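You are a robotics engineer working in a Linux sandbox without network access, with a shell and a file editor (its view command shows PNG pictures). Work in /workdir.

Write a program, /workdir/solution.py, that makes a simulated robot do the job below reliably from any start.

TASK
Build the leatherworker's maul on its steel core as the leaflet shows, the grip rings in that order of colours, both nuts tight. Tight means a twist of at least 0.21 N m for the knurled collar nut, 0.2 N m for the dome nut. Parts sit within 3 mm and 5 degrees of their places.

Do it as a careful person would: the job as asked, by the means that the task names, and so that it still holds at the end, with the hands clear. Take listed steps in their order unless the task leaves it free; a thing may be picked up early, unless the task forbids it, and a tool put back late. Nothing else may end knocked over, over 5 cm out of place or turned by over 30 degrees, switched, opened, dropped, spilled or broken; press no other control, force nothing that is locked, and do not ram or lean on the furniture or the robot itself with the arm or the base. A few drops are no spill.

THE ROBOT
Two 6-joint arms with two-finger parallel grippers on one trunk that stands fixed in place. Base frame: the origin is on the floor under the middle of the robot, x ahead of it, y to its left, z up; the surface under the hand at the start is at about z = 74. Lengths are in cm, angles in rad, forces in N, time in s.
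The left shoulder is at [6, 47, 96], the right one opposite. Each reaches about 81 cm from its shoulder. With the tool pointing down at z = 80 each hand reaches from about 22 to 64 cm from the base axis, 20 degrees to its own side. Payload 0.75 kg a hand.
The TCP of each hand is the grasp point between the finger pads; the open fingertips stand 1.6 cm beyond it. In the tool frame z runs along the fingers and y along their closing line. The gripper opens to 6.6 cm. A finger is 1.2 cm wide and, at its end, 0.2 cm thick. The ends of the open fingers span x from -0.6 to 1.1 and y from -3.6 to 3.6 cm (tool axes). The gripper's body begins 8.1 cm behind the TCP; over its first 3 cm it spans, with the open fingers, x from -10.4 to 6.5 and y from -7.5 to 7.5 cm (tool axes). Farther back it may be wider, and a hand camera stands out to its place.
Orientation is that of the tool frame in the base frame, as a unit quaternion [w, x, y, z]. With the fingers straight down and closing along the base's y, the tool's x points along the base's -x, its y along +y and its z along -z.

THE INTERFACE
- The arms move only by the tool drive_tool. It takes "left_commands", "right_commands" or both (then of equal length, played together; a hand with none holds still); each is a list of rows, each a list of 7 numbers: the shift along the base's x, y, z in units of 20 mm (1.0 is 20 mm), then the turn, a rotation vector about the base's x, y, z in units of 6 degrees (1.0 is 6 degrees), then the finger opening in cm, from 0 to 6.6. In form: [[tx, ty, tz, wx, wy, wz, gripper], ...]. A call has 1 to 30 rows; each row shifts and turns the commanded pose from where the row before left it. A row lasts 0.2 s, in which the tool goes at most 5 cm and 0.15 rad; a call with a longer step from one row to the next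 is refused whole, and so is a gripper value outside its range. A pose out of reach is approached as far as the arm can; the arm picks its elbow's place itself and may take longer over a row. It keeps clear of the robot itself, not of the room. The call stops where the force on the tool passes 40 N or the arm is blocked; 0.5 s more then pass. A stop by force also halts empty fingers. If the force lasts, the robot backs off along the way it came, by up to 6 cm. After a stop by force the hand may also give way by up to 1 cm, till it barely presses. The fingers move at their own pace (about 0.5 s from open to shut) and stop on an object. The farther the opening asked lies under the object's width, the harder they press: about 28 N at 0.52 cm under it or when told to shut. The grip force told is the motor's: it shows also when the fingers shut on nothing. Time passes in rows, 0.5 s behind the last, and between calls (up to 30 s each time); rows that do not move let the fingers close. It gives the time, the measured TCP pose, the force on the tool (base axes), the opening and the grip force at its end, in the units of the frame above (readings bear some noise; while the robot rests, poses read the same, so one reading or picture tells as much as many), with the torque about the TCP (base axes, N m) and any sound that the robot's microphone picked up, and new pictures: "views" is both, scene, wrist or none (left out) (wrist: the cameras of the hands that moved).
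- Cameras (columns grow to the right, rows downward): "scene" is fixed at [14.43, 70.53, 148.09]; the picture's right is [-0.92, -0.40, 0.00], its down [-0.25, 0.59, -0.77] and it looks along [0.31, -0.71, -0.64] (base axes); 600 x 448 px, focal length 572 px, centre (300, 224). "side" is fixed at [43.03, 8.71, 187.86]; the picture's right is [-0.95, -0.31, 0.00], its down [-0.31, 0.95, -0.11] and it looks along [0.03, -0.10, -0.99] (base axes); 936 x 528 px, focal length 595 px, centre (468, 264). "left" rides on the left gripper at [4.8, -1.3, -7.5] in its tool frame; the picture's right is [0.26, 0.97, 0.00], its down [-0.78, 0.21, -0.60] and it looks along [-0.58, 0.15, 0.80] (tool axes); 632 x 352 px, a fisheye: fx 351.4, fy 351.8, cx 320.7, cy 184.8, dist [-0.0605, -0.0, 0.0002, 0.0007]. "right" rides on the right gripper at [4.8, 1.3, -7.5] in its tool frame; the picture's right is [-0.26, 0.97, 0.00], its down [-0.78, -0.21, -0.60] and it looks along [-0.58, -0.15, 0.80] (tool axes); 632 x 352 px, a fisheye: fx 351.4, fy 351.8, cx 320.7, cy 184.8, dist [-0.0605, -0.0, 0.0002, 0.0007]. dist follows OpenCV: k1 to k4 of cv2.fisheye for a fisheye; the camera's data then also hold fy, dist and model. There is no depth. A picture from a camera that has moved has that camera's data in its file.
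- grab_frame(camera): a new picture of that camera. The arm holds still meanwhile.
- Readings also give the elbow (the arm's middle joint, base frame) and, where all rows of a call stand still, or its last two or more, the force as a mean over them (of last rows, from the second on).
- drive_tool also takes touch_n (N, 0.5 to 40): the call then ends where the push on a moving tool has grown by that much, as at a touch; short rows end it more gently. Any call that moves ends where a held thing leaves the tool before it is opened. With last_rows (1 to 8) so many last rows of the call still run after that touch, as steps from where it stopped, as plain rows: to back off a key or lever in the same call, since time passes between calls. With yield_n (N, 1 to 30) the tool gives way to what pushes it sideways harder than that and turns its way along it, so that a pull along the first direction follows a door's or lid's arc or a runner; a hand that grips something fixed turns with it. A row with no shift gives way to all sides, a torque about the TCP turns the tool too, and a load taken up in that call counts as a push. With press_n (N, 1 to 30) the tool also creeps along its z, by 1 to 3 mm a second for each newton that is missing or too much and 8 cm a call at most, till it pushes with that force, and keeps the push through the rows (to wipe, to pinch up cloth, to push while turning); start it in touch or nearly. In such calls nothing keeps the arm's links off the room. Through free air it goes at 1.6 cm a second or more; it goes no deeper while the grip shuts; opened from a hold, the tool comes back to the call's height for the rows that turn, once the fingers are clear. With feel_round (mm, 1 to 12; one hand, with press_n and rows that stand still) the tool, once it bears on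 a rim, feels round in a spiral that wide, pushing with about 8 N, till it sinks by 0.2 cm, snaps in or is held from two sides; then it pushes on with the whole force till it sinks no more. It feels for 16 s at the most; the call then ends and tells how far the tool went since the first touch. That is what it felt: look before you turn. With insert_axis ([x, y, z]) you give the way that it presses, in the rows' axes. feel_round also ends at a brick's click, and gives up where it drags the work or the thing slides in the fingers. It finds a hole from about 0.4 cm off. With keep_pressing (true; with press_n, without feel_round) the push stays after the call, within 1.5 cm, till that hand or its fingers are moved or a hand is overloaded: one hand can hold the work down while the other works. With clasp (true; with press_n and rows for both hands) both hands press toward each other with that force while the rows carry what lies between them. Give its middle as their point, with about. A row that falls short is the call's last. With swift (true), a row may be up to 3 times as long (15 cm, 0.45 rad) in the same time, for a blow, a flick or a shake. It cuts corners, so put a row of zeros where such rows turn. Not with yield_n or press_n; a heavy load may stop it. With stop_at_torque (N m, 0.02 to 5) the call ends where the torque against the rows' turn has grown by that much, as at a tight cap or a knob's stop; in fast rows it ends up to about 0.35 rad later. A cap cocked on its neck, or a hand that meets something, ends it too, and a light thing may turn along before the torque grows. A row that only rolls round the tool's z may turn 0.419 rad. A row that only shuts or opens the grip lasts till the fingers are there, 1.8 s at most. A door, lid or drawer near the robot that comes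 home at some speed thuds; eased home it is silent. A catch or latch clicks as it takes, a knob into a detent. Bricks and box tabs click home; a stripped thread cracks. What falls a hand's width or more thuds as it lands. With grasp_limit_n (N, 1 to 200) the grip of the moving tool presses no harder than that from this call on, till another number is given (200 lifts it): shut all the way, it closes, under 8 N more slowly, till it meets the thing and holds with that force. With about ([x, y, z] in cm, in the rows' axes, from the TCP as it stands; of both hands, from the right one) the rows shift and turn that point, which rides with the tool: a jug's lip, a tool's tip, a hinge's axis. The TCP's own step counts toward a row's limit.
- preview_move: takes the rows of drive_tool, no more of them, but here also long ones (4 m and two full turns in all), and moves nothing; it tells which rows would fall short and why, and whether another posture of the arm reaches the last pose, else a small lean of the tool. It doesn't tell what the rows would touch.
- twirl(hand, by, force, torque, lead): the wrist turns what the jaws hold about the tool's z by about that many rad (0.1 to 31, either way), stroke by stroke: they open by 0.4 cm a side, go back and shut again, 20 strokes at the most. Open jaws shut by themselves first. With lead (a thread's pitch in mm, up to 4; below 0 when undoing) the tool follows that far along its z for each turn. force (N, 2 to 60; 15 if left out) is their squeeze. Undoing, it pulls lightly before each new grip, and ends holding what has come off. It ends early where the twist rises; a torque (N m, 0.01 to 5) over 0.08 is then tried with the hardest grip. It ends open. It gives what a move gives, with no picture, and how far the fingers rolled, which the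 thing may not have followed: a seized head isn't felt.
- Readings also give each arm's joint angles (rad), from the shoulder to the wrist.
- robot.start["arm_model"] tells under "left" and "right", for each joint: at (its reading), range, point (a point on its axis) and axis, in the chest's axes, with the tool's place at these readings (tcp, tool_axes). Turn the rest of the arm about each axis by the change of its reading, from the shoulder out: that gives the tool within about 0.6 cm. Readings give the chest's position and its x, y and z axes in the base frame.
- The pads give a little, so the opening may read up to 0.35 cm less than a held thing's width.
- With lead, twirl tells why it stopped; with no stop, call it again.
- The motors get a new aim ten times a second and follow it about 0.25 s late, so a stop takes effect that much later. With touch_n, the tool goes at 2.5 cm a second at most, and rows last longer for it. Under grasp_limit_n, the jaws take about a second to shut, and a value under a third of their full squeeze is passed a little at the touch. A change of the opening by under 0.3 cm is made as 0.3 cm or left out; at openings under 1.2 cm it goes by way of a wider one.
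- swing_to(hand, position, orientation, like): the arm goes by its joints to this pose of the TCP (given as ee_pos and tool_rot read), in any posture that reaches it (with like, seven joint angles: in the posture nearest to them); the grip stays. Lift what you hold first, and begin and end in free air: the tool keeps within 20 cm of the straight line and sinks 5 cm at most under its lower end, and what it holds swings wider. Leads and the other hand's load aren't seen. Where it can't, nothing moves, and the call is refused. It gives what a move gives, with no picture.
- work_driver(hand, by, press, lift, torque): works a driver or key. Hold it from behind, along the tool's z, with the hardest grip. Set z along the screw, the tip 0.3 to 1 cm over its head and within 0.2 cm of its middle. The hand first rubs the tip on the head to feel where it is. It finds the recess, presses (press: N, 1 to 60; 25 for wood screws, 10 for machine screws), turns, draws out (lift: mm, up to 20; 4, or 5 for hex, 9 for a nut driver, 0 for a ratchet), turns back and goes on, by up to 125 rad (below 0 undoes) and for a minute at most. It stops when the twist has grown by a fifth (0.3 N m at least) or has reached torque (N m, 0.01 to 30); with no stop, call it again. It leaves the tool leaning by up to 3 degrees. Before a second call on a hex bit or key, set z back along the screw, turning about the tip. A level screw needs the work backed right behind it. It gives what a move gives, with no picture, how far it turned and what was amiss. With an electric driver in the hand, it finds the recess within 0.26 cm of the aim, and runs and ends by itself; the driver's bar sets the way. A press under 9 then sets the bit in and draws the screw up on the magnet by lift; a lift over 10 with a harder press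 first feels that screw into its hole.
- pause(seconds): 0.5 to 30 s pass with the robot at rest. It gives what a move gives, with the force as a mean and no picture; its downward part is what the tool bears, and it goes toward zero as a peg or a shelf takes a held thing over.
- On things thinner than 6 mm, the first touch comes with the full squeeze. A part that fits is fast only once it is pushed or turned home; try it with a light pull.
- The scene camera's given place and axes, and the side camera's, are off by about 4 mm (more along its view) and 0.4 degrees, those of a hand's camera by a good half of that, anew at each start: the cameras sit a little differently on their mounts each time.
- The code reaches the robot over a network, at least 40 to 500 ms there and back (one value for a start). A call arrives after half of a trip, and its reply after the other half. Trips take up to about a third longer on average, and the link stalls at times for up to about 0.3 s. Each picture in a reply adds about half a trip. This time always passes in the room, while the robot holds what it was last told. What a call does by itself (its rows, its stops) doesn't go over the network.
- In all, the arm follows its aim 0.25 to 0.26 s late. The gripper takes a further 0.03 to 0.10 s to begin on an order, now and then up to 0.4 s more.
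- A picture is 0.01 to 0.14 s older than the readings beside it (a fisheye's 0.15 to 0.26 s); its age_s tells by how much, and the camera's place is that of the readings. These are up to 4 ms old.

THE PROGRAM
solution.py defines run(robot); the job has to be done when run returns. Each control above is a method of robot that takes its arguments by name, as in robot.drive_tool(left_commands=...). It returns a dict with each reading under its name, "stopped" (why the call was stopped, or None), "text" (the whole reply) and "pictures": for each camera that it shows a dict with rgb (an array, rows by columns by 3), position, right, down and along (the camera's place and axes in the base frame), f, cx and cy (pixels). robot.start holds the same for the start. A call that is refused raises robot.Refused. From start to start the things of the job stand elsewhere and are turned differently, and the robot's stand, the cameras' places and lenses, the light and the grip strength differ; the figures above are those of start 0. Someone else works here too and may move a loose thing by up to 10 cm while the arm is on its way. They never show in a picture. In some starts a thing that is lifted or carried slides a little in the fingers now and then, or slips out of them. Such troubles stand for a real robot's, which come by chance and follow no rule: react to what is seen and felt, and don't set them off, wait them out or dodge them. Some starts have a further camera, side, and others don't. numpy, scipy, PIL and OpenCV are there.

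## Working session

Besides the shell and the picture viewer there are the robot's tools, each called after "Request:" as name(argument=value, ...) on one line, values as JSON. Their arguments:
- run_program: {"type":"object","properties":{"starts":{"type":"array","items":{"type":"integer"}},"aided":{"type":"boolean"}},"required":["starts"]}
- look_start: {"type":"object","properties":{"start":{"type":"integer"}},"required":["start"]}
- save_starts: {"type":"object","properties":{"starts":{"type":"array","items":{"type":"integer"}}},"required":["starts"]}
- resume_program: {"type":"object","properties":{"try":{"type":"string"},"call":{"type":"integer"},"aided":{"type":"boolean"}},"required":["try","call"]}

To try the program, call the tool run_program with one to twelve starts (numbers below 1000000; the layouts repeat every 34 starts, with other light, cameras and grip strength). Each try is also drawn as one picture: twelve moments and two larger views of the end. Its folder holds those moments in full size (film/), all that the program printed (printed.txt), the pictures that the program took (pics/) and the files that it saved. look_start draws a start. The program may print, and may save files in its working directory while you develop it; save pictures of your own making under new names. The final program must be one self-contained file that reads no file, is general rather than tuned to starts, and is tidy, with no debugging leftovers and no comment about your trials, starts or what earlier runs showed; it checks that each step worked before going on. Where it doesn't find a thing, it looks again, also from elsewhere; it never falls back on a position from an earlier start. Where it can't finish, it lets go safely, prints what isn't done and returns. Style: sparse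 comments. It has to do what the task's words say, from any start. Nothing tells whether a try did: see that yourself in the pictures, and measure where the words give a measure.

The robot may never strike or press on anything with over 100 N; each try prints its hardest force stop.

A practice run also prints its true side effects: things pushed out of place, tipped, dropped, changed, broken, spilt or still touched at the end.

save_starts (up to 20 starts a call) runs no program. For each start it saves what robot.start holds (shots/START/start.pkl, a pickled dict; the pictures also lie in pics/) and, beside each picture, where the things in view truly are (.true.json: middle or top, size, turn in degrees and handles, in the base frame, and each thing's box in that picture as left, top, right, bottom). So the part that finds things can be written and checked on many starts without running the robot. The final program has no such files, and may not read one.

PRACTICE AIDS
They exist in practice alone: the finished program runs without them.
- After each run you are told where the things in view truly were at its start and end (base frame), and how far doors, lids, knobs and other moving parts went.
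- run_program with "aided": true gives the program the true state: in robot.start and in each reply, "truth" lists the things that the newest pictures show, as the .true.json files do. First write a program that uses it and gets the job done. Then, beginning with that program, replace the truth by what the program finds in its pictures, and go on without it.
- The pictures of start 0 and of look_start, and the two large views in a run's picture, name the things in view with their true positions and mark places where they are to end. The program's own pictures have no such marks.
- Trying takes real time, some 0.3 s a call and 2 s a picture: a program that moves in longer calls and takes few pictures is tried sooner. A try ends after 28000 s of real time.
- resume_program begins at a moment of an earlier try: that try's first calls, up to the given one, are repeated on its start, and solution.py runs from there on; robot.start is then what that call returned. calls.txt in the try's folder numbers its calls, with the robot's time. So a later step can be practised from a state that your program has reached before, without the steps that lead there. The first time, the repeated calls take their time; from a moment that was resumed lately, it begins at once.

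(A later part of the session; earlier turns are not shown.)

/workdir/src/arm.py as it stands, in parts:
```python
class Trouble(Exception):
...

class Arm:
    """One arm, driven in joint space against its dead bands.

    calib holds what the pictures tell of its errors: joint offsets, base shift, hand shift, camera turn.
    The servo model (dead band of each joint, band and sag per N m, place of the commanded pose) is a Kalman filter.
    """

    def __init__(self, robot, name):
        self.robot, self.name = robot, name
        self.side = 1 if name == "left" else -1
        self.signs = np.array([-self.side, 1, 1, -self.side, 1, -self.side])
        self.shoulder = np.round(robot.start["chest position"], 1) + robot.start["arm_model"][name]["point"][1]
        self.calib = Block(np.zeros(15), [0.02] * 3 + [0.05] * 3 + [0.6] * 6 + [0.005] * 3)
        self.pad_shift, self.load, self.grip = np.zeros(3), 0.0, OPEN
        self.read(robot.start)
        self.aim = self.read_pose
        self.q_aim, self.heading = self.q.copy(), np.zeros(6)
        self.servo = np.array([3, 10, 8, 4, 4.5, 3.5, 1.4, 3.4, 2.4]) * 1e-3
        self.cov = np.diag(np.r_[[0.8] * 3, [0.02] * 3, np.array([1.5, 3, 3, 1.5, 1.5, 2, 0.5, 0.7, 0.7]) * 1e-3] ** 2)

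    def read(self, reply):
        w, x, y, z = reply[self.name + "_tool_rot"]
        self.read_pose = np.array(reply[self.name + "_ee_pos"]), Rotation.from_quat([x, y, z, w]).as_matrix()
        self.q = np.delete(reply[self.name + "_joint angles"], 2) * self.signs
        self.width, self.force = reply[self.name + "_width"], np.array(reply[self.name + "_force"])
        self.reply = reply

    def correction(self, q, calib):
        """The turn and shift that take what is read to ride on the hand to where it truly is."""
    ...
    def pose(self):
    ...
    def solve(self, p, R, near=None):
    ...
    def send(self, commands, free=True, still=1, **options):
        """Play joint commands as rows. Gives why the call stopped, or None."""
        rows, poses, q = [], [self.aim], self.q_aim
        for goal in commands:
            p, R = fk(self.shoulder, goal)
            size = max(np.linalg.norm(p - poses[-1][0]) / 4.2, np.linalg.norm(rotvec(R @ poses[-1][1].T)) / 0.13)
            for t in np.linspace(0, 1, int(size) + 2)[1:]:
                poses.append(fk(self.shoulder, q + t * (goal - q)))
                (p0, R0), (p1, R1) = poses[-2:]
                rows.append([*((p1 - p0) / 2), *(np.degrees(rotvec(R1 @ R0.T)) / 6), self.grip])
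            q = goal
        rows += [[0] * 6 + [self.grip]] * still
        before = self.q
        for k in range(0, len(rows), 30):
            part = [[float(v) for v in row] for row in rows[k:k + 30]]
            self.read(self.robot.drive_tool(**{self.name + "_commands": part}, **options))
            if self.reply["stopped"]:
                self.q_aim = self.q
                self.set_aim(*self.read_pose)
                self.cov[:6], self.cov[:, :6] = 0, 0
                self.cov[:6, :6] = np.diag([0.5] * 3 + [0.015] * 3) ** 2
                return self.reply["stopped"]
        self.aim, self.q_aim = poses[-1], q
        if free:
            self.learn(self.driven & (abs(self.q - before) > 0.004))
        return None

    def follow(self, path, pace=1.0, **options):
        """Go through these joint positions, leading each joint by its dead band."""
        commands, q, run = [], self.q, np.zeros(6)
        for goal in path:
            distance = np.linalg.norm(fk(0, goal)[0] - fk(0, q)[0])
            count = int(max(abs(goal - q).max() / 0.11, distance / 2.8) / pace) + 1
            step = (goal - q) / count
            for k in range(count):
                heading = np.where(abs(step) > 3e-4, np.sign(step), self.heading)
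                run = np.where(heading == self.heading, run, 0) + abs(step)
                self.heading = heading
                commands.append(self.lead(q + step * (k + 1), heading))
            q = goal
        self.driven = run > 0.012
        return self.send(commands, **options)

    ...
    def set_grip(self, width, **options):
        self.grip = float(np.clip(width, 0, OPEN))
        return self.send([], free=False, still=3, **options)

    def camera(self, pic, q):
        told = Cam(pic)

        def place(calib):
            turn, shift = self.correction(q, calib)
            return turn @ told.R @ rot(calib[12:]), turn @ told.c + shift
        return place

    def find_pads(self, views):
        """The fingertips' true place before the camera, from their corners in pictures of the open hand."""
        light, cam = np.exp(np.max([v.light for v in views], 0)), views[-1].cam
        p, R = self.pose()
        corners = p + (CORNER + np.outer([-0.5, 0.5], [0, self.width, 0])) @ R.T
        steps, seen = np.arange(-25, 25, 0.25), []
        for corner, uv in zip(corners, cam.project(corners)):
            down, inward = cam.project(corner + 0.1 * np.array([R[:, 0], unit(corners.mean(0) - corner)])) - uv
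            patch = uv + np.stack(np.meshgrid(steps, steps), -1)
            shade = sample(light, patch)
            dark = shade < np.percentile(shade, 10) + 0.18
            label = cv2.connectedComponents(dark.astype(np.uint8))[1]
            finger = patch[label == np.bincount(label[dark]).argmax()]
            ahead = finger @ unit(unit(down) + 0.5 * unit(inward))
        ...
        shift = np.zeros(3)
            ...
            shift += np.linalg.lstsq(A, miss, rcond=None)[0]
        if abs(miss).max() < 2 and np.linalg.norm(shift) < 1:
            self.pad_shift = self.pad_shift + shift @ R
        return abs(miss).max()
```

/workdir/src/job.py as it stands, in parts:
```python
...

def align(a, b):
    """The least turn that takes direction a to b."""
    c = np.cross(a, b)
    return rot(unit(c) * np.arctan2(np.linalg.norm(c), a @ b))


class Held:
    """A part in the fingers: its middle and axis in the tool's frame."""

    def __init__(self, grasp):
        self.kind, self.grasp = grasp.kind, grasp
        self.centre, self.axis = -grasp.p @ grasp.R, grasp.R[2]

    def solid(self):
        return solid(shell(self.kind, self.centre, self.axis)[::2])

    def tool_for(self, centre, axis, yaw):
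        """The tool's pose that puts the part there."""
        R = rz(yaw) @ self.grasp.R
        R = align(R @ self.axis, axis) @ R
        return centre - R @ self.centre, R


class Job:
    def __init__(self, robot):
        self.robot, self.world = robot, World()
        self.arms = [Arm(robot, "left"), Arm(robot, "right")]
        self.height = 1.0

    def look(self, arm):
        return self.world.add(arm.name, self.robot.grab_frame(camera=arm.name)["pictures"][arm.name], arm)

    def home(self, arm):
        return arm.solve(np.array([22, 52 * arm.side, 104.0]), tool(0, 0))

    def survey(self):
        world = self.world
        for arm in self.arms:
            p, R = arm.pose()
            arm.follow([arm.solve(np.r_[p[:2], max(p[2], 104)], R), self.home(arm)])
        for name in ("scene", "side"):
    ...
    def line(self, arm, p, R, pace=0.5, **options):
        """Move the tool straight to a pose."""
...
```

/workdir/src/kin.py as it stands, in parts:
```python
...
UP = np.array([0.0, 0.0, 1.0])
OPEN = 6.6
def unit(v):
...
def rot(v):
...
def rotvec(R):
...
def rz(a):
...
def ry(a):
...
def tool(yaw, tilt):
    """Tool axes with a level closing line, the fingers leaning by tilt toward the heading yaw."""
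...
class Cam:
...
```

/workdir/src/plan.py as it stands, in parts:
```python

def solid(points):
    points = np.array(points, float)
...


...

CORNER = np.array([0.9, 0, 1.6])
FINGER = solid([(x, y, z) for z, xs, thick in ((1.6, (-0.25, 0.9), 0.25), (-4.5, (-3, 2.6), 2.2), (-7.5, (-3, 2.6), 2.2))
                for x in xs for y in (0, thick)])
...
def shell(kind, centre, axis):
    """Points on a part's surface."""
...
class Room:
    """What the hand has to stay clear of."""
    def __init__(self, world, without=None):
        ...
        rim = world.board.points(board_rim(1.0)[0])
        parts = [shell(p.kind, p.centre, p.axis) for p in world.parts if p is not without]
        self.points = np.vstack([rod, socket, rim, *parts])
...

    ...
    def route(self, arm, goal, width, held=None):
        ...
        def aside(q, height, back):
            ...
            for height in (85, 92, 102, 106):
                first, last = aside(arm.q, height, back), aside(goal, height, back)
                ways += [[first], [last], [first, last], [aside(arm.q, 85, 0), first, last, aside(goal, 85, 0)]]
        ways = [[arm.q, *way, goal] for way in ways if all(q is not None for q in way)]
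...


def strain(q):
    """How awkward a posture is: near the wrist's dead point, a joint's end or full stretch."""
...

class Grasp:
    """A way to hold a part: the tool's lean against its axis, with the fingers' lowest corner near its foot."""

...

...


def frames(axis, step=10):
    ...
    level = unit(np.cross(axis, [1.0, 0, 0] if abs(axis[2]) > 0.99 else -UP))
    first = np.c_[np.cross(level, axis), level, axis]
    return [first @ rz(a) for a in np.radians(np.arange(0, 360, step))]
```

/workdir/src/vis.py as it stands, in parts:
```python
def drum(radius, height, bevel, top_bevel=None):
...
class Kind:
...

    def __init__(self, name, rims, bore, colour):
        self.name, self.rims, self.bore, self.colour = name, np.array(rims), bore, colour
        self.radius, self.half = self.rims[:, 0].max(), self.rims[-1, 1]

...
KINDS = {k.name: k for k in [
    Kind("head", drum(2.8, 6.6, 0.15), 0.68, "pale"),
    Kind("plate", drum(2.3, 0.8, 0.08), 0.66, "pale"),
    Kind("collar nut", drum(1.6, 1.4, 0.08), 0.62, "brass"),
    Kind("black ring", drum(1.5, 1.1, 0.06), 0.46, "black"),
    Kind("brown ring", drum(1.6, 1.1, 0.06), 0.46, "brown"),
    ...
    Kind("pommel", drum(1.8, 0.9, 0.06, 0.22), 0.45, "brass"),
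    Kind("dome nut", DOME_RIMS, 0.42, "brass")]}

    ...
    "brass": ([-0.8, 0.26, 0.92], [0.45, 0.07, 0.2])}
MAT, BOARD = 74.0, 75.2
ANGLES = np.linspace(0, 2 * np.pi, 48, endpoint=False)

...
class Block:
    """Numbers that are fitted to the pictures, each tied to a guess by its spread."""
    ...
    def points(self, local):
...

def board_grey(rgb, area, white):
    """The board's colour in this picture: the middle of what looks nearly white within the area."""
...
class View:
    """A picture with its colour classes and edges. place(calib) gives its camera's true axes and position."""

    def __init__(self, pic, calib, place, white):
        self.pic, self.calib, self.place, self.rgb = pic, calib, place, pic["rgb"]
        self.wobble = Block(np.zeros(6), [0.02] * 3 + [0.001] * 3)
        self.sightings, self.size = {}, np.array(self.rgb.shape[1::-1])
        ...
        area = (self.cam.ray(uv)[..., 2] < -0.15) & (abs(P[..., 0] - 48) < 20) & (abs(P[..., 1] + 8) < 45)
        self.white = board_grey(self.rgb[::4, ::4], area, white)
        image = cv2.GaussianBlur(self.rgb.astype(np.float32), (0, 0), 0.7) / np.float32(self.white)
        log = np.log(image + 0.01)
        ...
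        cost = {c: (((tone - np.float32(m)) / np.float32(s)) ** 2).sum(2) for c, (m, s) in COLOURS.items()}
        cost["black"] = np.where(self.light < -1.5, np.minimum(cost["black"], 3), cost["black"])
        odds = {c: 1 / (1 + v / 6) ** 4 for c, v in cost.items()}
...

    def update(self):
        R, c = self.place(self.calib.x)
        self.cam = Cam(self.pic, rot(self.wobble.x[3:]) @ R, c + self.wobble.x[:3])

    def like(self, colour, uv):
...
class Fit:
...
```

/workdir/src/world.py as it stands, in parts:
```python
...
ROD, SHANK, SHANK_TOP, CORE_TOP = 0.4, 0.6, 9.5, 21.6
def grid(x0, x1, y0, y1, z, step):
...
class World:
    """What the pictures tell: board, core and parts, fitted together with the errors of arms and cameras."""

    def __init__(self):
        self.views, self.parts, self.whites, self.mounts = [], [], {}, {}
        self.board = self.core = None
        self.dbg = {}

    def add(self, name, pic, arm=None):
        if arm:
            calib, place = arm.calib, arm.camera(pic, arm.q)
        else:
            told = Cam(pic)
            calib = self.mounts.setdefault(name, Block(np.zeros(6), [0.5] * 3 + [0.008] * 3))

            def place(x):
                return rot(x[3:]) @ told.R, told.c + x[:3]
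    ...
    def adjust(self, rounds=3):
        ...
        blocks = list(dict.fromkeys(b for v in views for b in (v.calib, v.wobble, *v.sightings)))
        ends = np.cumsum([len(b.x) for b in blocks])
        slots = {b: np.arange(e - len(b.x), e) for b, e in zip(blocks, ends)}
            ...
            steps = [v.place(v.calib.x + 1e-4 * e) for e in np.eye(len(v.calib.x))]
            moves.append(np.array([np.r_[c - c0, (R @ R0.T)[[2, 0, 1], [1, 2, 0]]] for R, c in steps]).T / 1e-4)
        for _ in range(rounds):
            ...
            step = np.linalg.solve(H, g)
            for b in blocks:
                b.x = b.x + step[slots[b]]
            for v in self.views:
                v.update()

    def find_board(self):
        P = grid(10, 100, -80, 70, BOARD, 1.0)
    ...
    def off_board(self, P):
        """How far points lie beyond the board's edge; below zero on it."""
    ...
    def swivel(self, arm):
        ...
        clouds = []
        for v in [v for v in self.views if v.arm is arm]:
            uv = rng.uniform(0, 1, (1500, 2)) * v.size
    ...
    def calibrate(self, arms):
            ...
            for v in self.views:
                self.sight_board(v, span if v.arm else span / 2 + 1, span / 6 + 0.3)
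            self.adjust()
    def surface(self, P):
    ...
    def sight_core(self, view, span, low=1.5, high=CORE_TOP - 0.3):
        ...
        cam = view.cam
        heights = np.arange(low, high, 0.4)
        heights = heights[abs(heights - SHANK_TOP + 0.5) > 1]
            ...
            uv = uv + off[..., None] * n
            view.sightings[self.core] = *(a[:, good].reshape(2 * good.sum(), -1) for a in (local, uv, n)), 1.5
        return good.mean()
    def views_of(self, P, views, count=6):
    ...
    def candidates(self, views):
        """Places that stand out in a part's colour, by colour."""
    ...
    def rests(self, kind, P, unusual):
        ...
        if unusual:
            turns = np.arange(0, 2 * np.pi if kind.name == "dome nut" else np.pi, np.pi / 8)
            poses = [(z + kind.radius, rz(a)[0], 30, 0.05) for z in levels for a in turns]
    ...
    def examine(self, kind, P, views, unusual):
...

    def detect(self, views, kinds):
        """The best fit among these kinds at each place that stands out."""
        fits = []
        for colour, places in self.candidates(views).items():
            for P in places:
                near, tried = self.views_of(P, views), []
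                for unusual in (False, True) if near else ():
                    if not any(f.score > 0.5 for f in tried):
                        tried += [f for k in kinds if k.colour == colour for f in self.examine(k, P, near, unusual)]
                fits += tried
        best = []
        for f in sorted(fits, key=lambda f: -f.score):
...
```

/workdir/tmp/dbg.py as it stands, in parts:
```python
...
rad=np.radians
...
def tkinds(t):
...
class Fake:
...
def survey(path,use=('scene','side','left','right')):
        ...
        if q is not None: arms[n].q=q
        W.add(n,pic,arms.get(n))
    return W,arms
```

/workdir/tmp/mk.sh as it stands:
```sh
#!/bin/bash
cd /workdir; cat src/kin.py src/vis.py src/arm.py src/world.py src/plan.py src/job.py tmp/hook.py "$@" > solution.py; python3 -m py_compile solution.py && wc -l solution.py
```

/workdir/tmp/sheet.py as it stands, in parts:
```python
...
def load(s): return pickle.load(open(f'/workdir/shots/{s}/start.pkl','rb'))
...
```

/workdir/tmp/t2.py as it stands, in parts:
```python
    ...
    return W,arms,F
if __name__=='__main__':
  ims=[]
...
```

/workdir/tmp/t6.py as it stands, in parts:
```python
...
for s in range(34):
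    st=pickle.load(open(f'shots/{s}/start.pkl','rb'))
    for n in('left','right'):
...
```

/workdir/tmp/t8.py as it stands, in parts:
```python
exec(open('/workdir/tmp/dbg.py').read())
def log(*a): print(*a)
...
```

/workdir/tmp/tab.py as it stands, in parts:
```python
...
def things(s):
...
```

```bash
cd /workdir && python3 - <<'E'
import re
# ---- vis: picklable views
s=open('src/vis.py').read()
s=s.replace('''    """A picture with its colour classes and edges. place(calib) gives its camera's true axes and position."""

    def __init__(self, pic, calib, place, white):
        self.pic, self.calib, self.place, self.rgb = pic, calib, place, pic["rgb"]
''','''    """A picture with its colour classes and edges. Its mount, an arm or a Stand, tells where the camera truly was."""

    def __init__(self, pic, mount):
        self.rgb, self.mount, self.q = pic["rgb"], mount, mount.q
        self.told = Cam({key: value for key, value in pic.items() if key != "rgb"})
''')
s=s.replace("self.white = board_grey(self.rgb[::4, ::4], area, white)","mount.white = board_grey(self.rgb[::4, ::4], area, mount.white)").replace("np.float32(self.white)","np.float32(mount.white)")
s=s.replace('''    def update(self):
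        R, c = self.place(self.calib.x)
        self.cam = Cam(self.pic, rot(self.wobble.x[3:]) @ R, c + self.wobble.x[:3])
''','''    def place(self, calib):
        return self.mount.camera(self.told, self.q, calib)

    def update(self):
        R, c = self.place(self.mount.calib.x)
        self.cam = Cam(self.told.pic, rot(self.wobble.x[3:]) @ R, c + self.wobble.x[:3])
''')
s=s.replace('''def board_grey(''','''class Stand:
    """The mount of a fixed camera."""

    def __init__(self):
        self.calib, self.q, self.white = Block(np.zeros(6), [0.5] * 3 + [0.008] * 3), None, WHITE

    def camera(self, told, q, calib):
        return rot(calib[3:]) @ told.R, told.c + calib[:3]


def board_grey(''')
s=s.replace("MAT, BOARD = 74.0, 75.2\n","WHITE = np.array([172.0, 165.0, 152.0])\nMAT, BOARD = 74.0, 75.2\n")
s=s.replace('''    def __init__(self, name, rims, bore, colour):
        self.name, self.rims, self.bore, self.colour = name, np.array(rims), bore, colour
''','''    def __init__(self, name, rims, bore, colour, pitch=None):
        self.name, self.rims, self.bore, self.colour, self.pitch = name, np.array(rims), bore, colour, pitch
''').replace('0.62, "brass")','0.6, "brass", 0.175)').replace('0.42, "brass")','0.42, "brass", 0.125)')
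s=s.replace("drum(2.3, 0.8, 0.08)","drum(2.3, 0.8, 0.1)").replace("drum(1.6, 1.4, 0.08)","drum(1.6, 1.4, 0.12)")
s=s.replace('''        cost["black"] = np.where''','''        dim = tone - np.float32([-1.6, 0.25, 0.75])
        cost["brass"] = np.minimum(cost["brass"], 2 + ((dim / np.float32([0.4, 0.1, 0.25])) ** 2).sum(2))
        cost["black"] = np.where''').replace('cost["black"] = np.where(self.light < -1.5,','cost["black"] = np.where((self.light < -1.5) & (tone[..., 2] < 0.4),')
open('src/vis.py','w').write(s)

s=open('src/arm.py').read()
a=s.index("    def camera(self, pic, q):");b=s.index("    def find_pads")
s=s[:a]+'''    def camera(self, told, q, calib):
        turn, shift = self.correction(q, calib)
        return turn @ told.R @ rot(calib[12:]), turn @ told.c + shift

'''+s[b:]
s=s.replace("self.pad_shift, self.load, self.grip = np.zeros(3), 0.0, OPEN","self.pad_shift, self.load, self.grip, self.held, self.white = np.zeros(3), 0.0, OPEN, None, WHITE")
s=s.replace("        self.reply = reply\n","        self.torque = np.array(reply[self.name + \"_wrist_torque\"])\n        self.reply = reply\n")
s=s.replace("count = int(max(abs(goal - q).max() / 0.11, distance / 2.8) / pace) + 1","count = int(max(abs((goal - q) / PACE).max(), distance / 3.5) / pace) + 1")
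s=s.replace("class Arm:","PACE = np.array([0.1, 0.1, 0.12, 0.25, 0.2, 0.25])\n\n\nclass Arm:")
s=s.replace("/ 4.2, np.linalg.norm(rotvec(R @ poses[-1][1].T)) / 0.13)","/ 4.5, np.linalg.norm(rotvec(R @ poses[-1][1].T)) / 0.142)")
s=s.replace('''    pass

''','''    """Something that ends the job."""


class Mishap(Trouble):
    """Something that another attempt may mend."""

''',1)
s=s.replace("(CORNER + np.outer","([0.9, 0, 1.42] + np.outer")
s=s.replace('''        if abs(miss).max() < 2 and np.linalg.norm(shift) < 1:
            self.pad_shift = self.pad_shift + shift @ R
        return abs(miss).max()''','''        found = abs(miss).max() < 2 and np.linalg.norm(shift) < 1.2
        self.pad_shift = self.pad_shift + found * shift @ R
        return found''')
s=s.replace("return self.send([], free=False, still=3, **options)","return self.send([], free=False, **options)")
open('src/arm.py','w').write(s)

s=open('src/world.py').read()
a=s.index("    def __init__(self):\n        self.views");b=s.index("        ends = np.cumsum")
s=s[:a]+'''    def __init__(self):
        self.views, self.parts, self.stack = [], [], []
        self.board = self.core = self.leaflet = None
        self.dbg = {}

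    def adjust(self, views=None, rounds=3):
        """Bundle adjustment over the survey. With views of its own, the mounts' errors stay as they are."""
        slack = 1 if views is None else 0
        views = [v for v in views or self.views if v.sightings]
        if not views:
            return
        blocks = list(dict.fromkeys(b for v in views for b in (v.mount.calib, v.wobble, *v.sightings)))
'''+s[b:]
s=s.replace("v.calib","v.mount.calib")
s=s.replace("moves.append(np.array([np.r_[c - c0","moves.append(slack * np.array([np.r_[c - c0")
s=s.replace('''            for b in blocks:
                b.x = b.x + step[slots[b]]
            for v in self.views:
                v.update()
''','''            for b in blocks:
                if slack or all(b is not v.mount.calib for v in views):
                    b.x = b.x + step[slots[b]]
            for v in self.views if slack else views:
                v.update()
''')
s=s.replace("if v.arm is arm]","if v.mount is arm]").replace("span if v.arm else","span if v.mount in arms else")
s=s.replace("heights = np.arange(low, high, 0.4)","heights = np.arange(low, high, 0.25)")
s=s.replace("for a in (local, uv, n)), 1.5","for a in (local, uv, n)), 1.8")
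s=s.replace('''    def detect(self, views, kinds):
        """The best fit among these kinds at each place that stands out."""
        fits = []
        for colour, places in self.candidates(views).items():
            for P in places:
                near, tried = self.views_of(P, views), []
                for unusual in (False, True) if near else ():
                    if not any(f.score > 0.5 for f in tried):
                        tried += [f for k in kinds if k.colour == colour for f in self.examine(k, P, near, unusual)]
                fits += tried
''','''    def identify(self, P, views, kinds):
        near, fits = self.views_of(P, views), []
        for unusual in (False, True) if near else ():
            if not any(f.score > 0.5 for f in fits):
                fits += [f for kind in kinds for f in self.examine(kind, P, near, unusual)]
        return fits

    def detect(self, views, kinds):
        """The best fit among these kinds at each place that stands out."""
        fits = [f for colour, places in self.candidates(views).items() for P in places
                for f in self.identify(P, views, [k for k in kinds if k.colour == colour])]
''')
open('src/world.py','w').write(s)

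s=open('src/plan.py').read()
s=s.replace("CORNER = np.array([0.9, 0, 1.6])\n","TIP = (-0.3, 1.0)\n").replace("(1.6, (-0.25, 0.9), 0.25)","(1.6, TIP, 0.25)")
s=s.replace("for p in world.parts if p is not without]","for p in world.parts + world.stack if p is not without]")
s=s[:s.index("class Grasp:")]+'''def align(a, b):
    """The least turn that takes direction a to b."""
    c = np.cross(a, b)
    return rot(unit(c) * np.arctan2(np.linalg.norm(c), a @ b))


def frames(axis):
    """Frames round an axis, as columns: heading, closing line, axis. The first has a level closing line."""
    level = unit(np.cross(axis, [1.0, 0, 0] if abs(axis[2]) > 0.99 else -UP))
    first = np.c_[np.cross(level, axis), level, axis]
    return [first @ rz(a) for a in np.radians(np.arange(0, 360, 10))]


class Grip:
    """A part between the fingers: its middle and axis in the tool's frame.

    The tool leans by tilt against the part's axis, and the fingers' leading corner lies by the axis, near the
    part's far face. Past a quarter turn they come from below, and end where a dome begins.
    """

    def __init__(self, kind, tilt, depth=0.0):
        self.kind, self.tilt, self.R = kind, tilt, tool(0, tilt)
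        corners = np.array([[x, 0, 1.6] for x in TIP]) @ self.R.T
        share = np.clip(0.5 + np.tan(tilt), 0, 1)
        bite = 3.6 if kind.name == "head" else 0.12
        rise = bite - kind.half - corners[:, 2].min() if np.cos(tilt) > 0 else 0.1 - corners[:, 2].max()
        self.centre = -np.array([depth - corners[:, 0] @ [1 - share, share], 0, rise]) @ self.R
        self.axis, self.width = self.R[2], min(2 * kind.radius + 1.2, OPEN)

    def solid(self):
        return solid(shell(self.kind, self.centre, self.axis)[::2])

    def on(self, centre, frame):
        """The tool's pose with the part at this middle, in this frame."""
        R = frame @ self.R
        R = align(R @ self.axis, frame[:, 2]) @ R
        return centre - R @ self.centre, R


class Planner:
    """Chooses grips, places and postures."""

    def __init__(self, world, arms):
        self.world, self.arms = world, arms
        self.builder = min(arms, key=lambda arm: np.linalg.norm(arm.shoulder - world.core.x[:3]))
        self.bearing = np.arctan2(*(world.core.x[:2] - self.builder.shoulder[:2])[::-1])

    def on_core(self, grip, foot, yaw):
        """The tool's pose with the part's foot so high up the core."""
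        core = self.world.core
        return grip.on(core.points((foot + grip.kind.half) * UP), rot(core.x[3:]) @ rz(self.bearing + yaw))

    def stances(self, arm, P, distances):
        """Joints from which the hand's camera sees a place between the open fingers: cost, joints, camera's place."""
        room, found = Room(self.world), []
        bearing = np.arctan2(*(P[:2] - arm.shoulder[:2])[::-1])
        sight, eye = unit([-0.42, 0.1 * arm.side, 0.9]), np.array([4.8, -1.3 * arm.side, -7.5])
        tall = room.points[room.points[:, 2] > P[2] + 1]
        for distance in distances:
            for tilt in np.radians([-25, -10, 5, 20, 35]):
                for off in np.radians([0, -25, 25, -55, 55]):
                    R = tool(bearing + off, tilt)
                    camera = P - R @ sight * distance
                    q = arm.solve(camera - R @ eye, R)
                    if strain(q) < 1.5 and room.gap(arm, q, OPEN) > 1.5:
                        hidden = np.linalg.norm(np.linspace(camera, P, 25)[:-5, None] - tall, axis=2).min(initial=9)
                        found.append((strain(q) + distance / 10 + max(0, 2.5 - hidden), q, camera))
        return found

    def reach(self, arm, room, grip, centre, turns):
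        """The cheapest of these frames in which the hand can come down on a part, as cost and frame."""
        ways = []
        for frame in turns:
            p, R = grip.on(centre, frame)
            q = arm.solve(p, R) if R[2, 2] < -0.3 else None
            over = None if q is None else arm.solve(p + 3.5 * UP, R, q)
            if over is not None:
                cost = strain(q) + strain(over) + 4 * abs(R[2, 1]) + 0.15 * abs(q[3]) + 0.1 * q[5] ** 2
                ways.append((cost, frame, q, over))
        best = (np.inf, None)
        for cost, frame, q, over in sorted(ways, key=first):
            if cost < best[0]:
                gap = min(room.gap(arm, k, grip.width, floor=0.85) for k in (q, over))
                if gap > 0.3:
                    best = min(best, (cost + 2 * max(0, 0.95 - gap), frame), key=first)
        return best

    def heading(self, grip, room, seat):
        """The cheapest heading with which a part held so goes from over the tip down to its seat, and the cost."""
        arm, best = self.builder, (np.inf, None)
        for yaw in np.radians([0, -10, 10, -20, 20, -30, 30, -40, 40, -50, 50, -60, 60]):
            cost, q = 0.3 * yaw ** 2, None
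            for foot in np.linspace(CORE_TOP + 1.5, seat, 6):
                before, q = q, arm.solve(*self.on_core(grip, foot, yaw), q)
                cost += strain(q) / 2
                if q is None or cost > best[0]:
                    break
                cost += 0 if before is None else 0.3 * abs(q - before).max()
            else:
                gap = room.gap(arm, q, grip.width, floor=1)
                if gap > 0.05:
                    best = min(best, (cost + 3 * max(0, 0.6 - gap), yaw), key=first)
        return best

    def axes(self, part):
        """The directions that may count as a part's up."""
        return [part.axis] if part.kind.name in ("dome nut", "pommel") else [part.axis, -part.axis]

    def takes(self, part, seat, without=None):
        """The cheapest way for the builder to take a part straight to the core: cost, grip, frame."""
        room, best = Room(self.world, without or part), (np.inf, None, None)
        for tilt in np.radians([60, 65] if part.kind.name == "head" else [30, 35, 40, 45, 50]):
            grip = Grip(part.kind, tilt)
            cost, frame = self.reach(self.builder, room, grip, part.centre, [f for a in self.axes(part) for f in frames(a)])
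            if cost < best[0]:
                best = min(best, (cost + self.heading(grip, room, seat)[0] + tilt, grip, frame), key=first)
        return best

    def lifts(self, part, without=None):
        """Ways for either arm to take a part in order to stand it up; a part on its head goes on its side first."""
        room, turns, ways = Room(self.world, without or part), [f for a in self.axes(part) for f in frames(a)], []
        lying = abs(part.axis[2]) < 0.4
        tilts = [40, 45, 50, -40, -45] if lying else [0, 15, 30, 40, 50, -20, -40]
        if max(a[2] for a in self.axes(part)) < -0.4:
            tilts = [130, 135, 140, -130, -135, -140]
        for arm in self.arms:
            for tilt in np.radians(tilts):
                grip = Grip(part.kind, tilt)
                cost, frame = self.reach(arm, room, grip, part.centre, turns)
                if frame is not None:
                    ways.append((cost + 0.3 * (arm is not self.builder) + 0.5 * abs(tilt - 0.3), arm, grip, frame))
        return sorted(ways, key=first)

    def spots(self, kind, room, near):
        """Free, flat places before the builder, best first."""
        core = self.world.core.x[:3]
        P = grid(27, 56, core[1] - 32, core[1] + 24, 0, 2.0).reshape(-1, 3)
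        P[:, 2] = self.world.surface(P)
        others = room.points[room.points[:, 2] > BOARD + 0.05]
        free = np.linalg.norm(P[:, None, :2] - others[:, :2], axis=2).min(1) - kind.radius
        cost = 0.5 * np.maximum(0, 6 - free) + 0.03 * np.linalg.norm(P - near, axis=1)
        cost += 0.1 * np.maximum(0, abs(np.linalg.norm((P - self.builder.shoulder)[:, :2], axis=1) - 50) - 8)
        cost += 0.2 * np.maximum(0, 14 - np.linalg.norm(P - core, axis=1))
        good = (free > 2) & (abs(self.world.off_board(P)) > kind.radius + 2)
        return P[good][np.argsort(cost[good])]

    def puts(self, arm, grip, seat, without=None, strict=True):
        """Where to set down a part held so, that it can go on from there: the part as it will lie, and the frame."""
        room, kind, upright = Room(self.world, without), grip.kind, np.cos(grip.tilt) > 0
        turns = frames(UP) if upright else [f @ ry(a) for f in frames(UP) for a in (np.pi / 2, -np.pi / 2)]
        tried = []
        for P in self.spots(kind, room, without.centre if without else arm.pose()[0]):
            if len(tried) < 30 and all(np.linalg.norm(P - other) > 3 for other in tried):
                tried.append(P)
                centre = P + UP * (kind.half if upright else kind.radius)
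                cost, frame = self.reach(arm, room, grip, centre, turns)
                if cost < 3 or cost < np.inf and not strict:
                    part = Fit(kind, centre, frame[:, 2])
                    if not strict or (self.takes(part, seat, without)[0] < 6 if upright else self.lifts(part, without)):
                        return part, frame
        return None

    def arc(self, grip, foot, yaws, near, pitch=0.0):
        """Joint positions that carry the fingers round a nut on the core."""
        path = []
        for yaw in yaws:
            q = self.builder.solve(*self.on_core(grip, foot + pitch * (yaw - yaws[0]) / (2 * np.pi), yaw), near)
            near = near if q is None else q
            path.append(q)
        return path

    def sweep(self, kind, foot, seat):
        """The grip and the headings, clockwise, that give a nut's longest clear stroke."""
        arm, room, best = self.builder, Room(self.world), (0, None, None)
        for tilt in np.radians(np.arange(25, 81, 5)):
            grip, ends = Grip(kind, tilt, 0.45 * np.sin(tilt)), []
            for way in (1, -1):
                yaws = way * np.radians(np.arange(0, 76, 7.5))
                high, low = (self.arc(grip, height, yaws, None) for height in (foot, seat))
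                k = 0
                while (k < len(yaws) and max(strain(high[k]), strain(low[k])) < 0.5
                       and abs(low[k] - low[max(k - 1, 0)]).max() < 0.42 and room.gap(arm, low[k], grip.width) > 0.05):
                    k += 1
                ends.append(yaws[:k])
            yaws = np.r_[ends[0][::-1], ends[1][1:]]
            best = max(best, (len(yaws) + tilt, grip, yaws), key=first)
        if len(best[2]) < 5:
            raise Trouble(f"there is no room to turn the {kind.name}")
        return best[1:]
'''
s=s.replace("def solid(points):","def first(entry):\n    return entry[0]\n\n\ndef solid(points):")
s=s.replace("first, last = aside(arm.q","up, down = aside(arm.q").replace("[[first], [last], [first, last], [aside(arm.q, 85, 0), first, last, aside(goal, 85, 0)]]","[[up], [down], [up, down], [aside(arm.q, 85, 0), up, down, aside(goal, 85, 0)]]")
s=s.replace("    first = np.c_[np.cross(level, axis), level, axis]\n    return [first @ rz(a)","    return [np.c_[np.cross(level, axis), level, axis] @ rz(a)")
open('src/plan.py','w').write(s)

s=open('tmp/dbg.py').read()
s=s.replace("        W.add(n,pic,arms.get(n))","        W.views.append(View(pic,arms.get(n) or Stand()))")
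open('tmp/dbg.py','w').write(s)
E
cat > tmp/t9.py <<'E'
exec(open('/workdir/tmp/dbg.py').read())
def log(*a): print(*a)
ORDER=['head','plate','collar nut']+[c+' ring' for c in'black brown beige red beige red beige brown black'.split()]+['pommel','dome nut']
def world(s):
    st=pickle.load(open(f'shots/{s}/start.pkl','rb'));arms=[Arm(Fake(st),n) for n in('left','right')]
    T=things(s);W=World();c=[t['centre'] for t in T if 'core' in t['name']];c=c[0][:2] if c else {16:[51,-3.5],26:[56,-8.5]}[s]
    W.core=Block([*c,75.2,0,0,0],[1]*6);W.board=Block([c[0]+2,c[1],75.2,0,0,0],[1]*6);W.leaflet=c[0]+21.;n34=0
    for t in T:
        k=tkinds(t)
        if not k: continue
        if len(k)>1: k=[k[n34%2==0]];n34+=1
        P=np.array(t['centre']);a=rad(t['tilt']);out=unit([W.off_board(P+d)-W.off_board(P) for d in np.eye(3)*.01])
        if k[0]=='collar nut' and a>1.4: out=np.array([0,1.,0])
        if k[0]=='dome nut' and a>3: W.leaflet=P[0]+1.3
        W.parts.append(Fit(KINDS[k[0]],P,UP*np.cos(a)+out*np.sin(a)))
    return W,arms
if __name__=='__main__':
 for s in map(int,sys.argv[1:]):
    W,arms=world(s);pl=Planner(W,arms);seat=1.;t=time.time();o=[]
    for n in ORDER:
        c=[p for p in W.parts if p.kind.name==n]
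        if not c: o.append('?'+n);seat+=2*KINDS[n].half;continue
        part=min(c,key=lambda p:pl.takes(p,seat)[0]);tag=n[:3]
        for k in range(4):
            cost,grip,frame=pl.takes(part,seat)
            if cost<6: tag+=':%.0f(%.1f)'%(np.degrees(grip.tilt),cost);break
            for c,arm,grip,frame in pl.lifts(part)[:8]:
                put=pl.puts(arm,grip,seat,part)
                if put: break
            else: tag+=' FAIL %s %s'%(part.centre,cost);break
            tag+='>%s%.0f(%.1f)'%(arm.name[0],np.degrees(grip.tilt),c);W.parts.remove(part);part=put[0];W.parts.append(part)
        W.parts.remove(part)
        if part.kind.pitch:
            g,y=pl.sweep(part.kind,seat+1,seat);tag+='[%.0f:%.0f,%.0f]'%(np.degrees(g.tilt),*np.degrees(y[[0,-1]]))
        W.stack.append(Fit(part.kind,W.core.points((seat+part.kind.half)*UP),UP));seat+=2*part.kind.half;o.append(tag)
    print(s,'%.0fs'%(time.time()-t),' '.join(o),flush=True)
E
mv src/job.py tmp/job_v1.py; (python3 tmp/t9.py $(seq 0 2 33) > tmp/o1.txt 2>&1 & python3 tmp/t9.py $(seq 1 2 33) > tmp/o2.txt 2>&1; wait); cat tmp/o1.txt tmp/o2.txt | cut -c1-330
```

```text
0 3s hea>l30(0.4):60(1.6) pla>l15(0.3):45(2.4) col:45(1.9)[75:60,-60] bla:35(1.1) bro>l0(0.6):35(1.0) bei:35(0.8) red:30(0.9) bei:30(0.7) red>l15(0.6):30(0.6) bei:50(2.6) bro>l50(3.1):30(1.0) bla>l15(0.4):30(0.8) pom:40(3.1) dom>r-140(1.5):45(2.0)[80:68,-68]
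2 3s hea:60(2.7) pla:45(2.1) col:40(2.4)[75:60,-60] bla:40(1.4) bro:40(1.3) bei:35(1.0) red:30(0.8) bei>l15(0.6):30(0.6) red>l15(0.4):30(0.6) bei>l15(0.4):30(0.6) bro>l15(0.4):30(0.8) bla>l-40(2.6):30(0.9) pom:40(0.8) dom:30(1.6)[80:68,-68]
4 3s hea:60(1.7) pla:45(2.1) col:45(2.0)[75:60,-60] bla:45(2.5) bro:35(1.3) bei:50(3.0) red:30(0.7) bei>l40(2.4):30(0.6) red>l15(0.5):30(0.6) bei>l15(0.4):30(0.6) bro>l15(0.4):30(0.8) bla>l15(0.4):30(0.8) pom:30(0.7) dom:30(1.7)[80:68,-68]
6 3s hea>l30(0.4):60(1.7) pla:45(3.5) col:50(4.5)[75:60,-60] bla:40(1.4) bro:35(1.3) bei:45(1.1) red:30(0.8) bei>l0(0.6):30(0.6) red>l15(0.4):30(0.6) bei>l15(0.4):30(0.6) bro:45(2.2) bla>l15(0.5):30(0.8) pom:40(0.8) dom:30(1.8)[80:68,-68]
8 3s hea:60(2.5) pla:45(2.2) col:45(4.5)[75:75,-75] bla FAIL [ 67.6 -42.1  75.4] inf bro:35(1.3) bei:40(1.3) red:40(0.9) bei:45(3.3) red>l15(0.4):30(0.6) bei>l0(0.6):30(0.6) bro:30(1.3) bla>l30(0.6):30(0.8) pom:30(0.9) dom:40(1.9)[80:75,-75]
10 3s hea:60(2.7) pla:45(2.4) col:45(2.2)[75:75,-75] bla:35(1.1) bro:35(1.3) bei:40(1.3) red:30(0.7) bei:30(0.9) red>l15(0.4):30(0.6) bei:45(2.5) bro>l15(0.6):30(0.8) bla:30(1.0) pom:45(0.9) dom:40(1.9)[80:75,-75]
12 3s hea:65(2.2) pla:45(2.4) col:45(2.5)[75:75,-75] bla:35(1.1) bro:40(1.4) bei:35(0.9) red:45(2.0) bei:30(1.1) red:30(3.0) bei>l30(0.5):30(0.6) bro:45(1.3) bla>l15(0.6):30(0.8) pom:30(0.6) dom:45(1.9)[80:75,-75]
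14 3s hea:65(1.9) pla:45(2.4) col:40(2.4)[75:75,-75] bla:40(1.6) bro:35(1.3) bei:35(1.0) red:30(2.1) bei:30(1.1) red>l15(0.5):30(0.6) bei>l15(0.4):30(0.6) bro>l15(0.4):30(0.8) bla:50(2.4) pom:30(0.6) dom:30(1.8)[80:75,-75]
16 3s hea>l40(0.5):60(1.9) pla:45(4.2) col>l50(2.1):40(2.4)[75:60,-60] bla:35(1.3) bro:35(0.9) bei:45(1.2) red:45(0.9) bei>l15(0.8):30(0.6) red:50(3.5) bei>l0(0.7):30(0.6) bro>l15(0.4):30(0.8) bla>l0(0.5):30(1.1) pom:30(0.9) dom:45(1.9)[80:68,-68]
18 3s hea:65(2.1) pla:45(3.8) col:45(5.4)[75:75,-75] bla:35(1.7) bro:35(1.4) bei:35(1.4) red:30(0.7) bei:30(1.4) red:45(1.1) bei:30(2.3) bro:45(1.5) bla>l30(1.1):30(0.8) pom:40(0.8) dom:30(1.7)[80:75,-75]
20 3s hea:60(2.5) pla:45(2.4) col:40(2.0)[75:75,-75] bla:35(1.4) bro:35(1.7) bei:45(1.3) red:30(1.0) bei>l15(0.4):30(0.6) red>l30(0.5):30(0.6) bei>l15(0.4):30(0.6) bro:30(2.5) bla:45(2.6) pom:30(1.1) dom:30(2.0)[80:75,-75]
22 3s hea:60(4.3) pla:45(3.4) col:40(2.3)[75:60,-60] bla>l40(0.9):35(1.3) bro:35(1.4) bei:45(1.0) red:30(1.0) bei>l15(0.4):30(0.6) red>l15(0.4):30(0.6) bei>l15(0.5):30(0.6) bro:40(4.6) bla>l15(0.4):30(0.8) pom:40(3.1) dom>r-135(1.6):50(2.5)[80:68,-68]
24 3s hea:65(5.5) pla>l30(0.4):45(2.3) col:40(2.7)[75:60,-60] bla:40(1.2) bro:45(1.0) bei:35(1.0) red:30(0.7) bei>l15(0.4):30(0.6) red>l15(0.5):30(0.6) bei>l15(0.6):30(0.6) bro>l15(0.4):30(0.8) bla:40(4.9) pom:30(0.6) dom>r-140(1.5):45(2.0)[80:68,-68]
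26 3s hea:60(2.0) pla:45(2.3) col:40(2.4)[70:60,-60] bla:45(1.4) bro:40(1.2) bei:35(1.1) red:35(1.8) bei>l30(2.3):30(0.6) red>l15(0.4):30(0.6) bei>l15(0.8):30(0.6) bro>l15(0.4):30(0.9) bla>l30(0.5):30(0.9) pom:30(0.6) dom FAIL [64.5 -3.6 76.2] inf[80:68,-68]
28 3s hea:60(2.5) pla:45(3.7) col:45(3.4)[75:75,-75] bla:35(3.2) bro:40(1.0) bei:35(0.8) red:30(1.0) bei:30(0.7) red>l30(0.5):30(0.6) bei:30(2.3) bro>l15(0.4):30(0.8) bla>l15(0.4):30(0.8) pom:30(0.9) dom:35(2.2)[80:75,-75]
30 3s hea:60(2.3) pla:50(2.2) col:40(2.4)[75:75,-75] bla:40(1.2) bro:35(0.8) bei:35(1.2) red:30(1.4) bei>l30(2.6):30(0.6) red>l15(0.4):30(0.6) bei>l15(0.4):30(0.6) bro>l15(0.4):30(0.8) bla:35(1.4) pom:45(1.1) dom:40(1.8)[80:75,-75]
32 3s hea:60(1.7) pla:45(2.0) col:40(2.1)[75:60,-60] bla>l40(1.0):35(1.3) bro:35(1.3) bei:40(1.0) red:30(0.7) bei>l15(0.5):30(0.7) red>l30(2.4):30(0.6) bei>l15(0.4):30(0.6) bro>l15(1.1):30(0.9) bla>l15(0.5):30(0.8) pom>l15(0.4):30(0.6) dom:30(1.6)[80:68,-68]
1 3s hea:60(1.7) pla:45(3.6) col:40(2.2)[75:68,-68] bla>l50(2.3):35(1.5) bro:50(3.8) bei:35(1.2) red:35(0.8) bei:50(2.9) red>l30(2.0):30(0.6) bei:35(3.4) bro>l15(0.4):30(0.8) bla>l15(0.5):30(0.9) pom>l40(0.6):30(0.6) dom:30(2.1)[80:75,-75]
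3 3s hea:60(2.6) pla:45(2.0) col:40(2.5)[75:75,-75] bla:35(1.0) bro:40(1.1) bei:35(1.2) red:30(0.7) bei:35(3.5) red>l15(0.4):30(0.6) bei>l30(0.5):30(0.6) bro>l15(0.4):30(0.8) bla>l15(0.5):30(0.8) pom:45(0.9) dom:30(2.0)[80:75,-75]
5 3s hea>l40(0.5):60(1.6) pla:45(2.2) col:45(2.4)[75:60,-60] bla:35(1.3) bro:35(1.4) bei:35(1.2) red:45(0.9) bei:45(2.4) red>l15(0.4):30(0.7) bei>l0(0.7):30(0.6) bro>l15(0.4):30(0.8) bla>l15(0.5):30(0.8) pom>l40(0.9):30(0.6) dom:30(1.7)[80:68,-68]
7 3s hea:60(1.7) pla:45(2.4) col FAIL [58.2 -9.3 75.9] inf[75:75,-75] bla:35(1.6) bro:40(1.1) bei:40(0.9) red:30(0.7) bei>l15(0.4):30(0.6) red:30(0.7) bei>l15(0.5):30(0.6) bro>l15(0.4):30(0.8) bla:45(1.8) pom:45(2.1) dom:30(2.4)[80:75,-75]
9 3s hea:60(1.7) pla:45(2.3) col:45(2.3)[70:68,-68] bla:35(3.6) bro:30(3.2) bei:35(1.0) red>l40(2.3):30(0.6) bei>l15(0.4):30(0.6) red FAIL [62.4 -9.6 75.7] inf bei>l15(0.4):30(0.6) bro>l15(1.0):30(0.8) bla>l40(0.6):30(0.8) pom:35(1.4) dom:50(2.0)[80:75,-75]
11 3s hea:60(1.7) pla:45(2.2) col:45(2.1)[75:75,-75] bla:35(1.5) bro:40(2.6) bei:40(0.9) red:40(1.0) bei:30(0.8) red>l15(1.4):30(0.6) bei>l15(0.4):30(0.6) bro:45(2.8) bla>l15(0.4):30(0.8) pom:45(0.9) dom:30(2.0)[80:75,-75]
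13 2s hea:60(4.6) pla:45(2.2) col:45(2.4)[75:60,-60] bla:45(1.2) bro:35(1.2) bei:35(1.8) red:30(0.7) bei>l15(0.4):30(0.6) red:50(2.7) bei>l15(0.4):30(0.6) bro>l15(0.4):30(0.8) bla>l0(0.7):30(0.9) pom:30(0.6) dom:30(1.9)[80:68,-68]
15 3s hea:65(5.3) pla:45(2.2) col:45(2.2)[75:60,-60] bla:35(1.4) bro:35(1.4) bei:35(2.8) red:45(1.4) bei>l15(0.4):30(0.6) red>l15(0.4):30(0.6) bei>l15(0.4):30(0.6) bro>l15(0.4):30(0.8) bla>l30(1.9):30(0.8) pom:30(0.6) dom:45(1.9)[80:68,-68]
17 3s hea>l15(0.3):60(1.6) pla:45(2.1) col:40(2.3)[75:60,-60] bla:40(1.7) bro:35(1.6) bei:35(1.2) red:30(0.7) bei>l15(0.5):30(0.6) red>l15(0.4):30(0.6) bei>l30(2.0):30(0.6) bro>l15(0.4):30(0.8) bla>l30(2.1):30(0.9) pom:30(2.0) dom:30(2.0)[80:68,-68]
19 3s hea:65(2.4) pla:45(2.3) col:40(2.6)[75:60,-60] bla:35(1.6) bro:45(1.0) bei:35(1.2) red:50(5.9) bei>l15(0.4):30(0.6) red>l0(0.6):30(0.7) bei>l15(0.4):30(0.6) bro>l15(0.4):30(0.8) bla>l15(0.4):30(0.8) pom>l50(1.4):50(0.9) dom:40(2.0)[80:68,-68]
21 3s hea:60(2.3) pla:45(2.1) col:40(5.3)[75:75,-75] bla:35(1.5) bro:35(1.3) bei:35(0.8) red:40(1.4) bei:40(1.3) red>l15(0.4):30(0.6) bei:45(2.5) bro>l15(0.5):30(0.8) bla:50(3.0) pom:30(0.6) dom:30(1.8)[80:75,-75]
23 3s hea>l40(0.7):60(1.9) pla:45(3.4) col:50(3.8)[75:60,-60] bla:35(1.4) bro:35(1.2) bei:50(2.0) red:30(1.0) bei>l30(2.0):30(0.6) red>l15(0.5):30(0.6) bei>l15(0.4):30(0.6) bro>l15(0.4):30(0.8) bla>l15(0.4):30(0.8) pom>l30(0.5):30(0.6) dom:30(1.6)[80:68,-68]
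25 3s hea:65(2.0) pla:45(2.4) col:40(2.0)[75:60,-60] bla:35(1.1) bro:50(1.3) bei:35(0.9) red>l15(0.4):30(0.6) bei>l15(0.4):30(0.6) red FAIL [ 67.5 -27.6  75.5] inf bei>l15(0.5):30(0.6) bro>l15(0.5):30(0.8) bla>l15(0.4):30(0.8) pom>l15(0.4):30(0.6) dom:30(1.8)[80:68,-68]
27 3s hea:60(1.7) pla:45(2.4) col:50(4.5)[75:60,-60] bla:35(1.0) bro:50(1.3) bei:40(0.9) red:30(1.1) bei>l0(0.6):30(0.6) red>l15(2.0):30(0.6) bei>l15(0.4):30(0.6) bro>l15(0.5):30(0.9) bla>l15(0.4):30(0.8) pom:50(2.4) dom:30(1.6)[80:68,-68]
29 3s hea>l50(0.7):60(1.7) pla:50(4.4) col:45(2.3)[75:60,-60] bla>l15(0.4):35(1.3) bro:45(1.0) bei:35(1.2) red:35(0.9) bei>l0(0.6):30(0.7) red>l15(0.4):30(0.6) bei>l15(0.4):30(0.6) bro>l15(0.4):30(0.8) bla>l0(0.7):30(0.8) pom:30(1.1) dom:30(2.1)[80:68,-68]
31 3s hea:60(3.6) pla:45(3.5) col:40(2.4)[75:68,-68] bla:40(1.3) bro:50(1.3) bei:35(1.1) red:45(1.1) bei>l15(0.4):30(0.6) red>l15(0.4):30(0.6) bei>l15(0.4):30(0.6) bro:45(2.9) bla>l15(0.9):30(0.9) pom:30(0.7) dom:30(1.7)[80:75,-75]
33 3s hea:60(1.7) pla:45(2.4) col:40(2.5)[75:68,-68] bla:35(1.6) bro:35(1.3) bei:40(0.9) red:40(1.1) bei>l15(0.4):30(0.6) red>l15(0.5):30(0.6) bei>l15(0.4):30(0.6) bro>l-40(2.6):30(0.9) bla>l15(0.4):30(0.8) pom:30(0.9) dom:45(2.0)[80:75,-75]
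```

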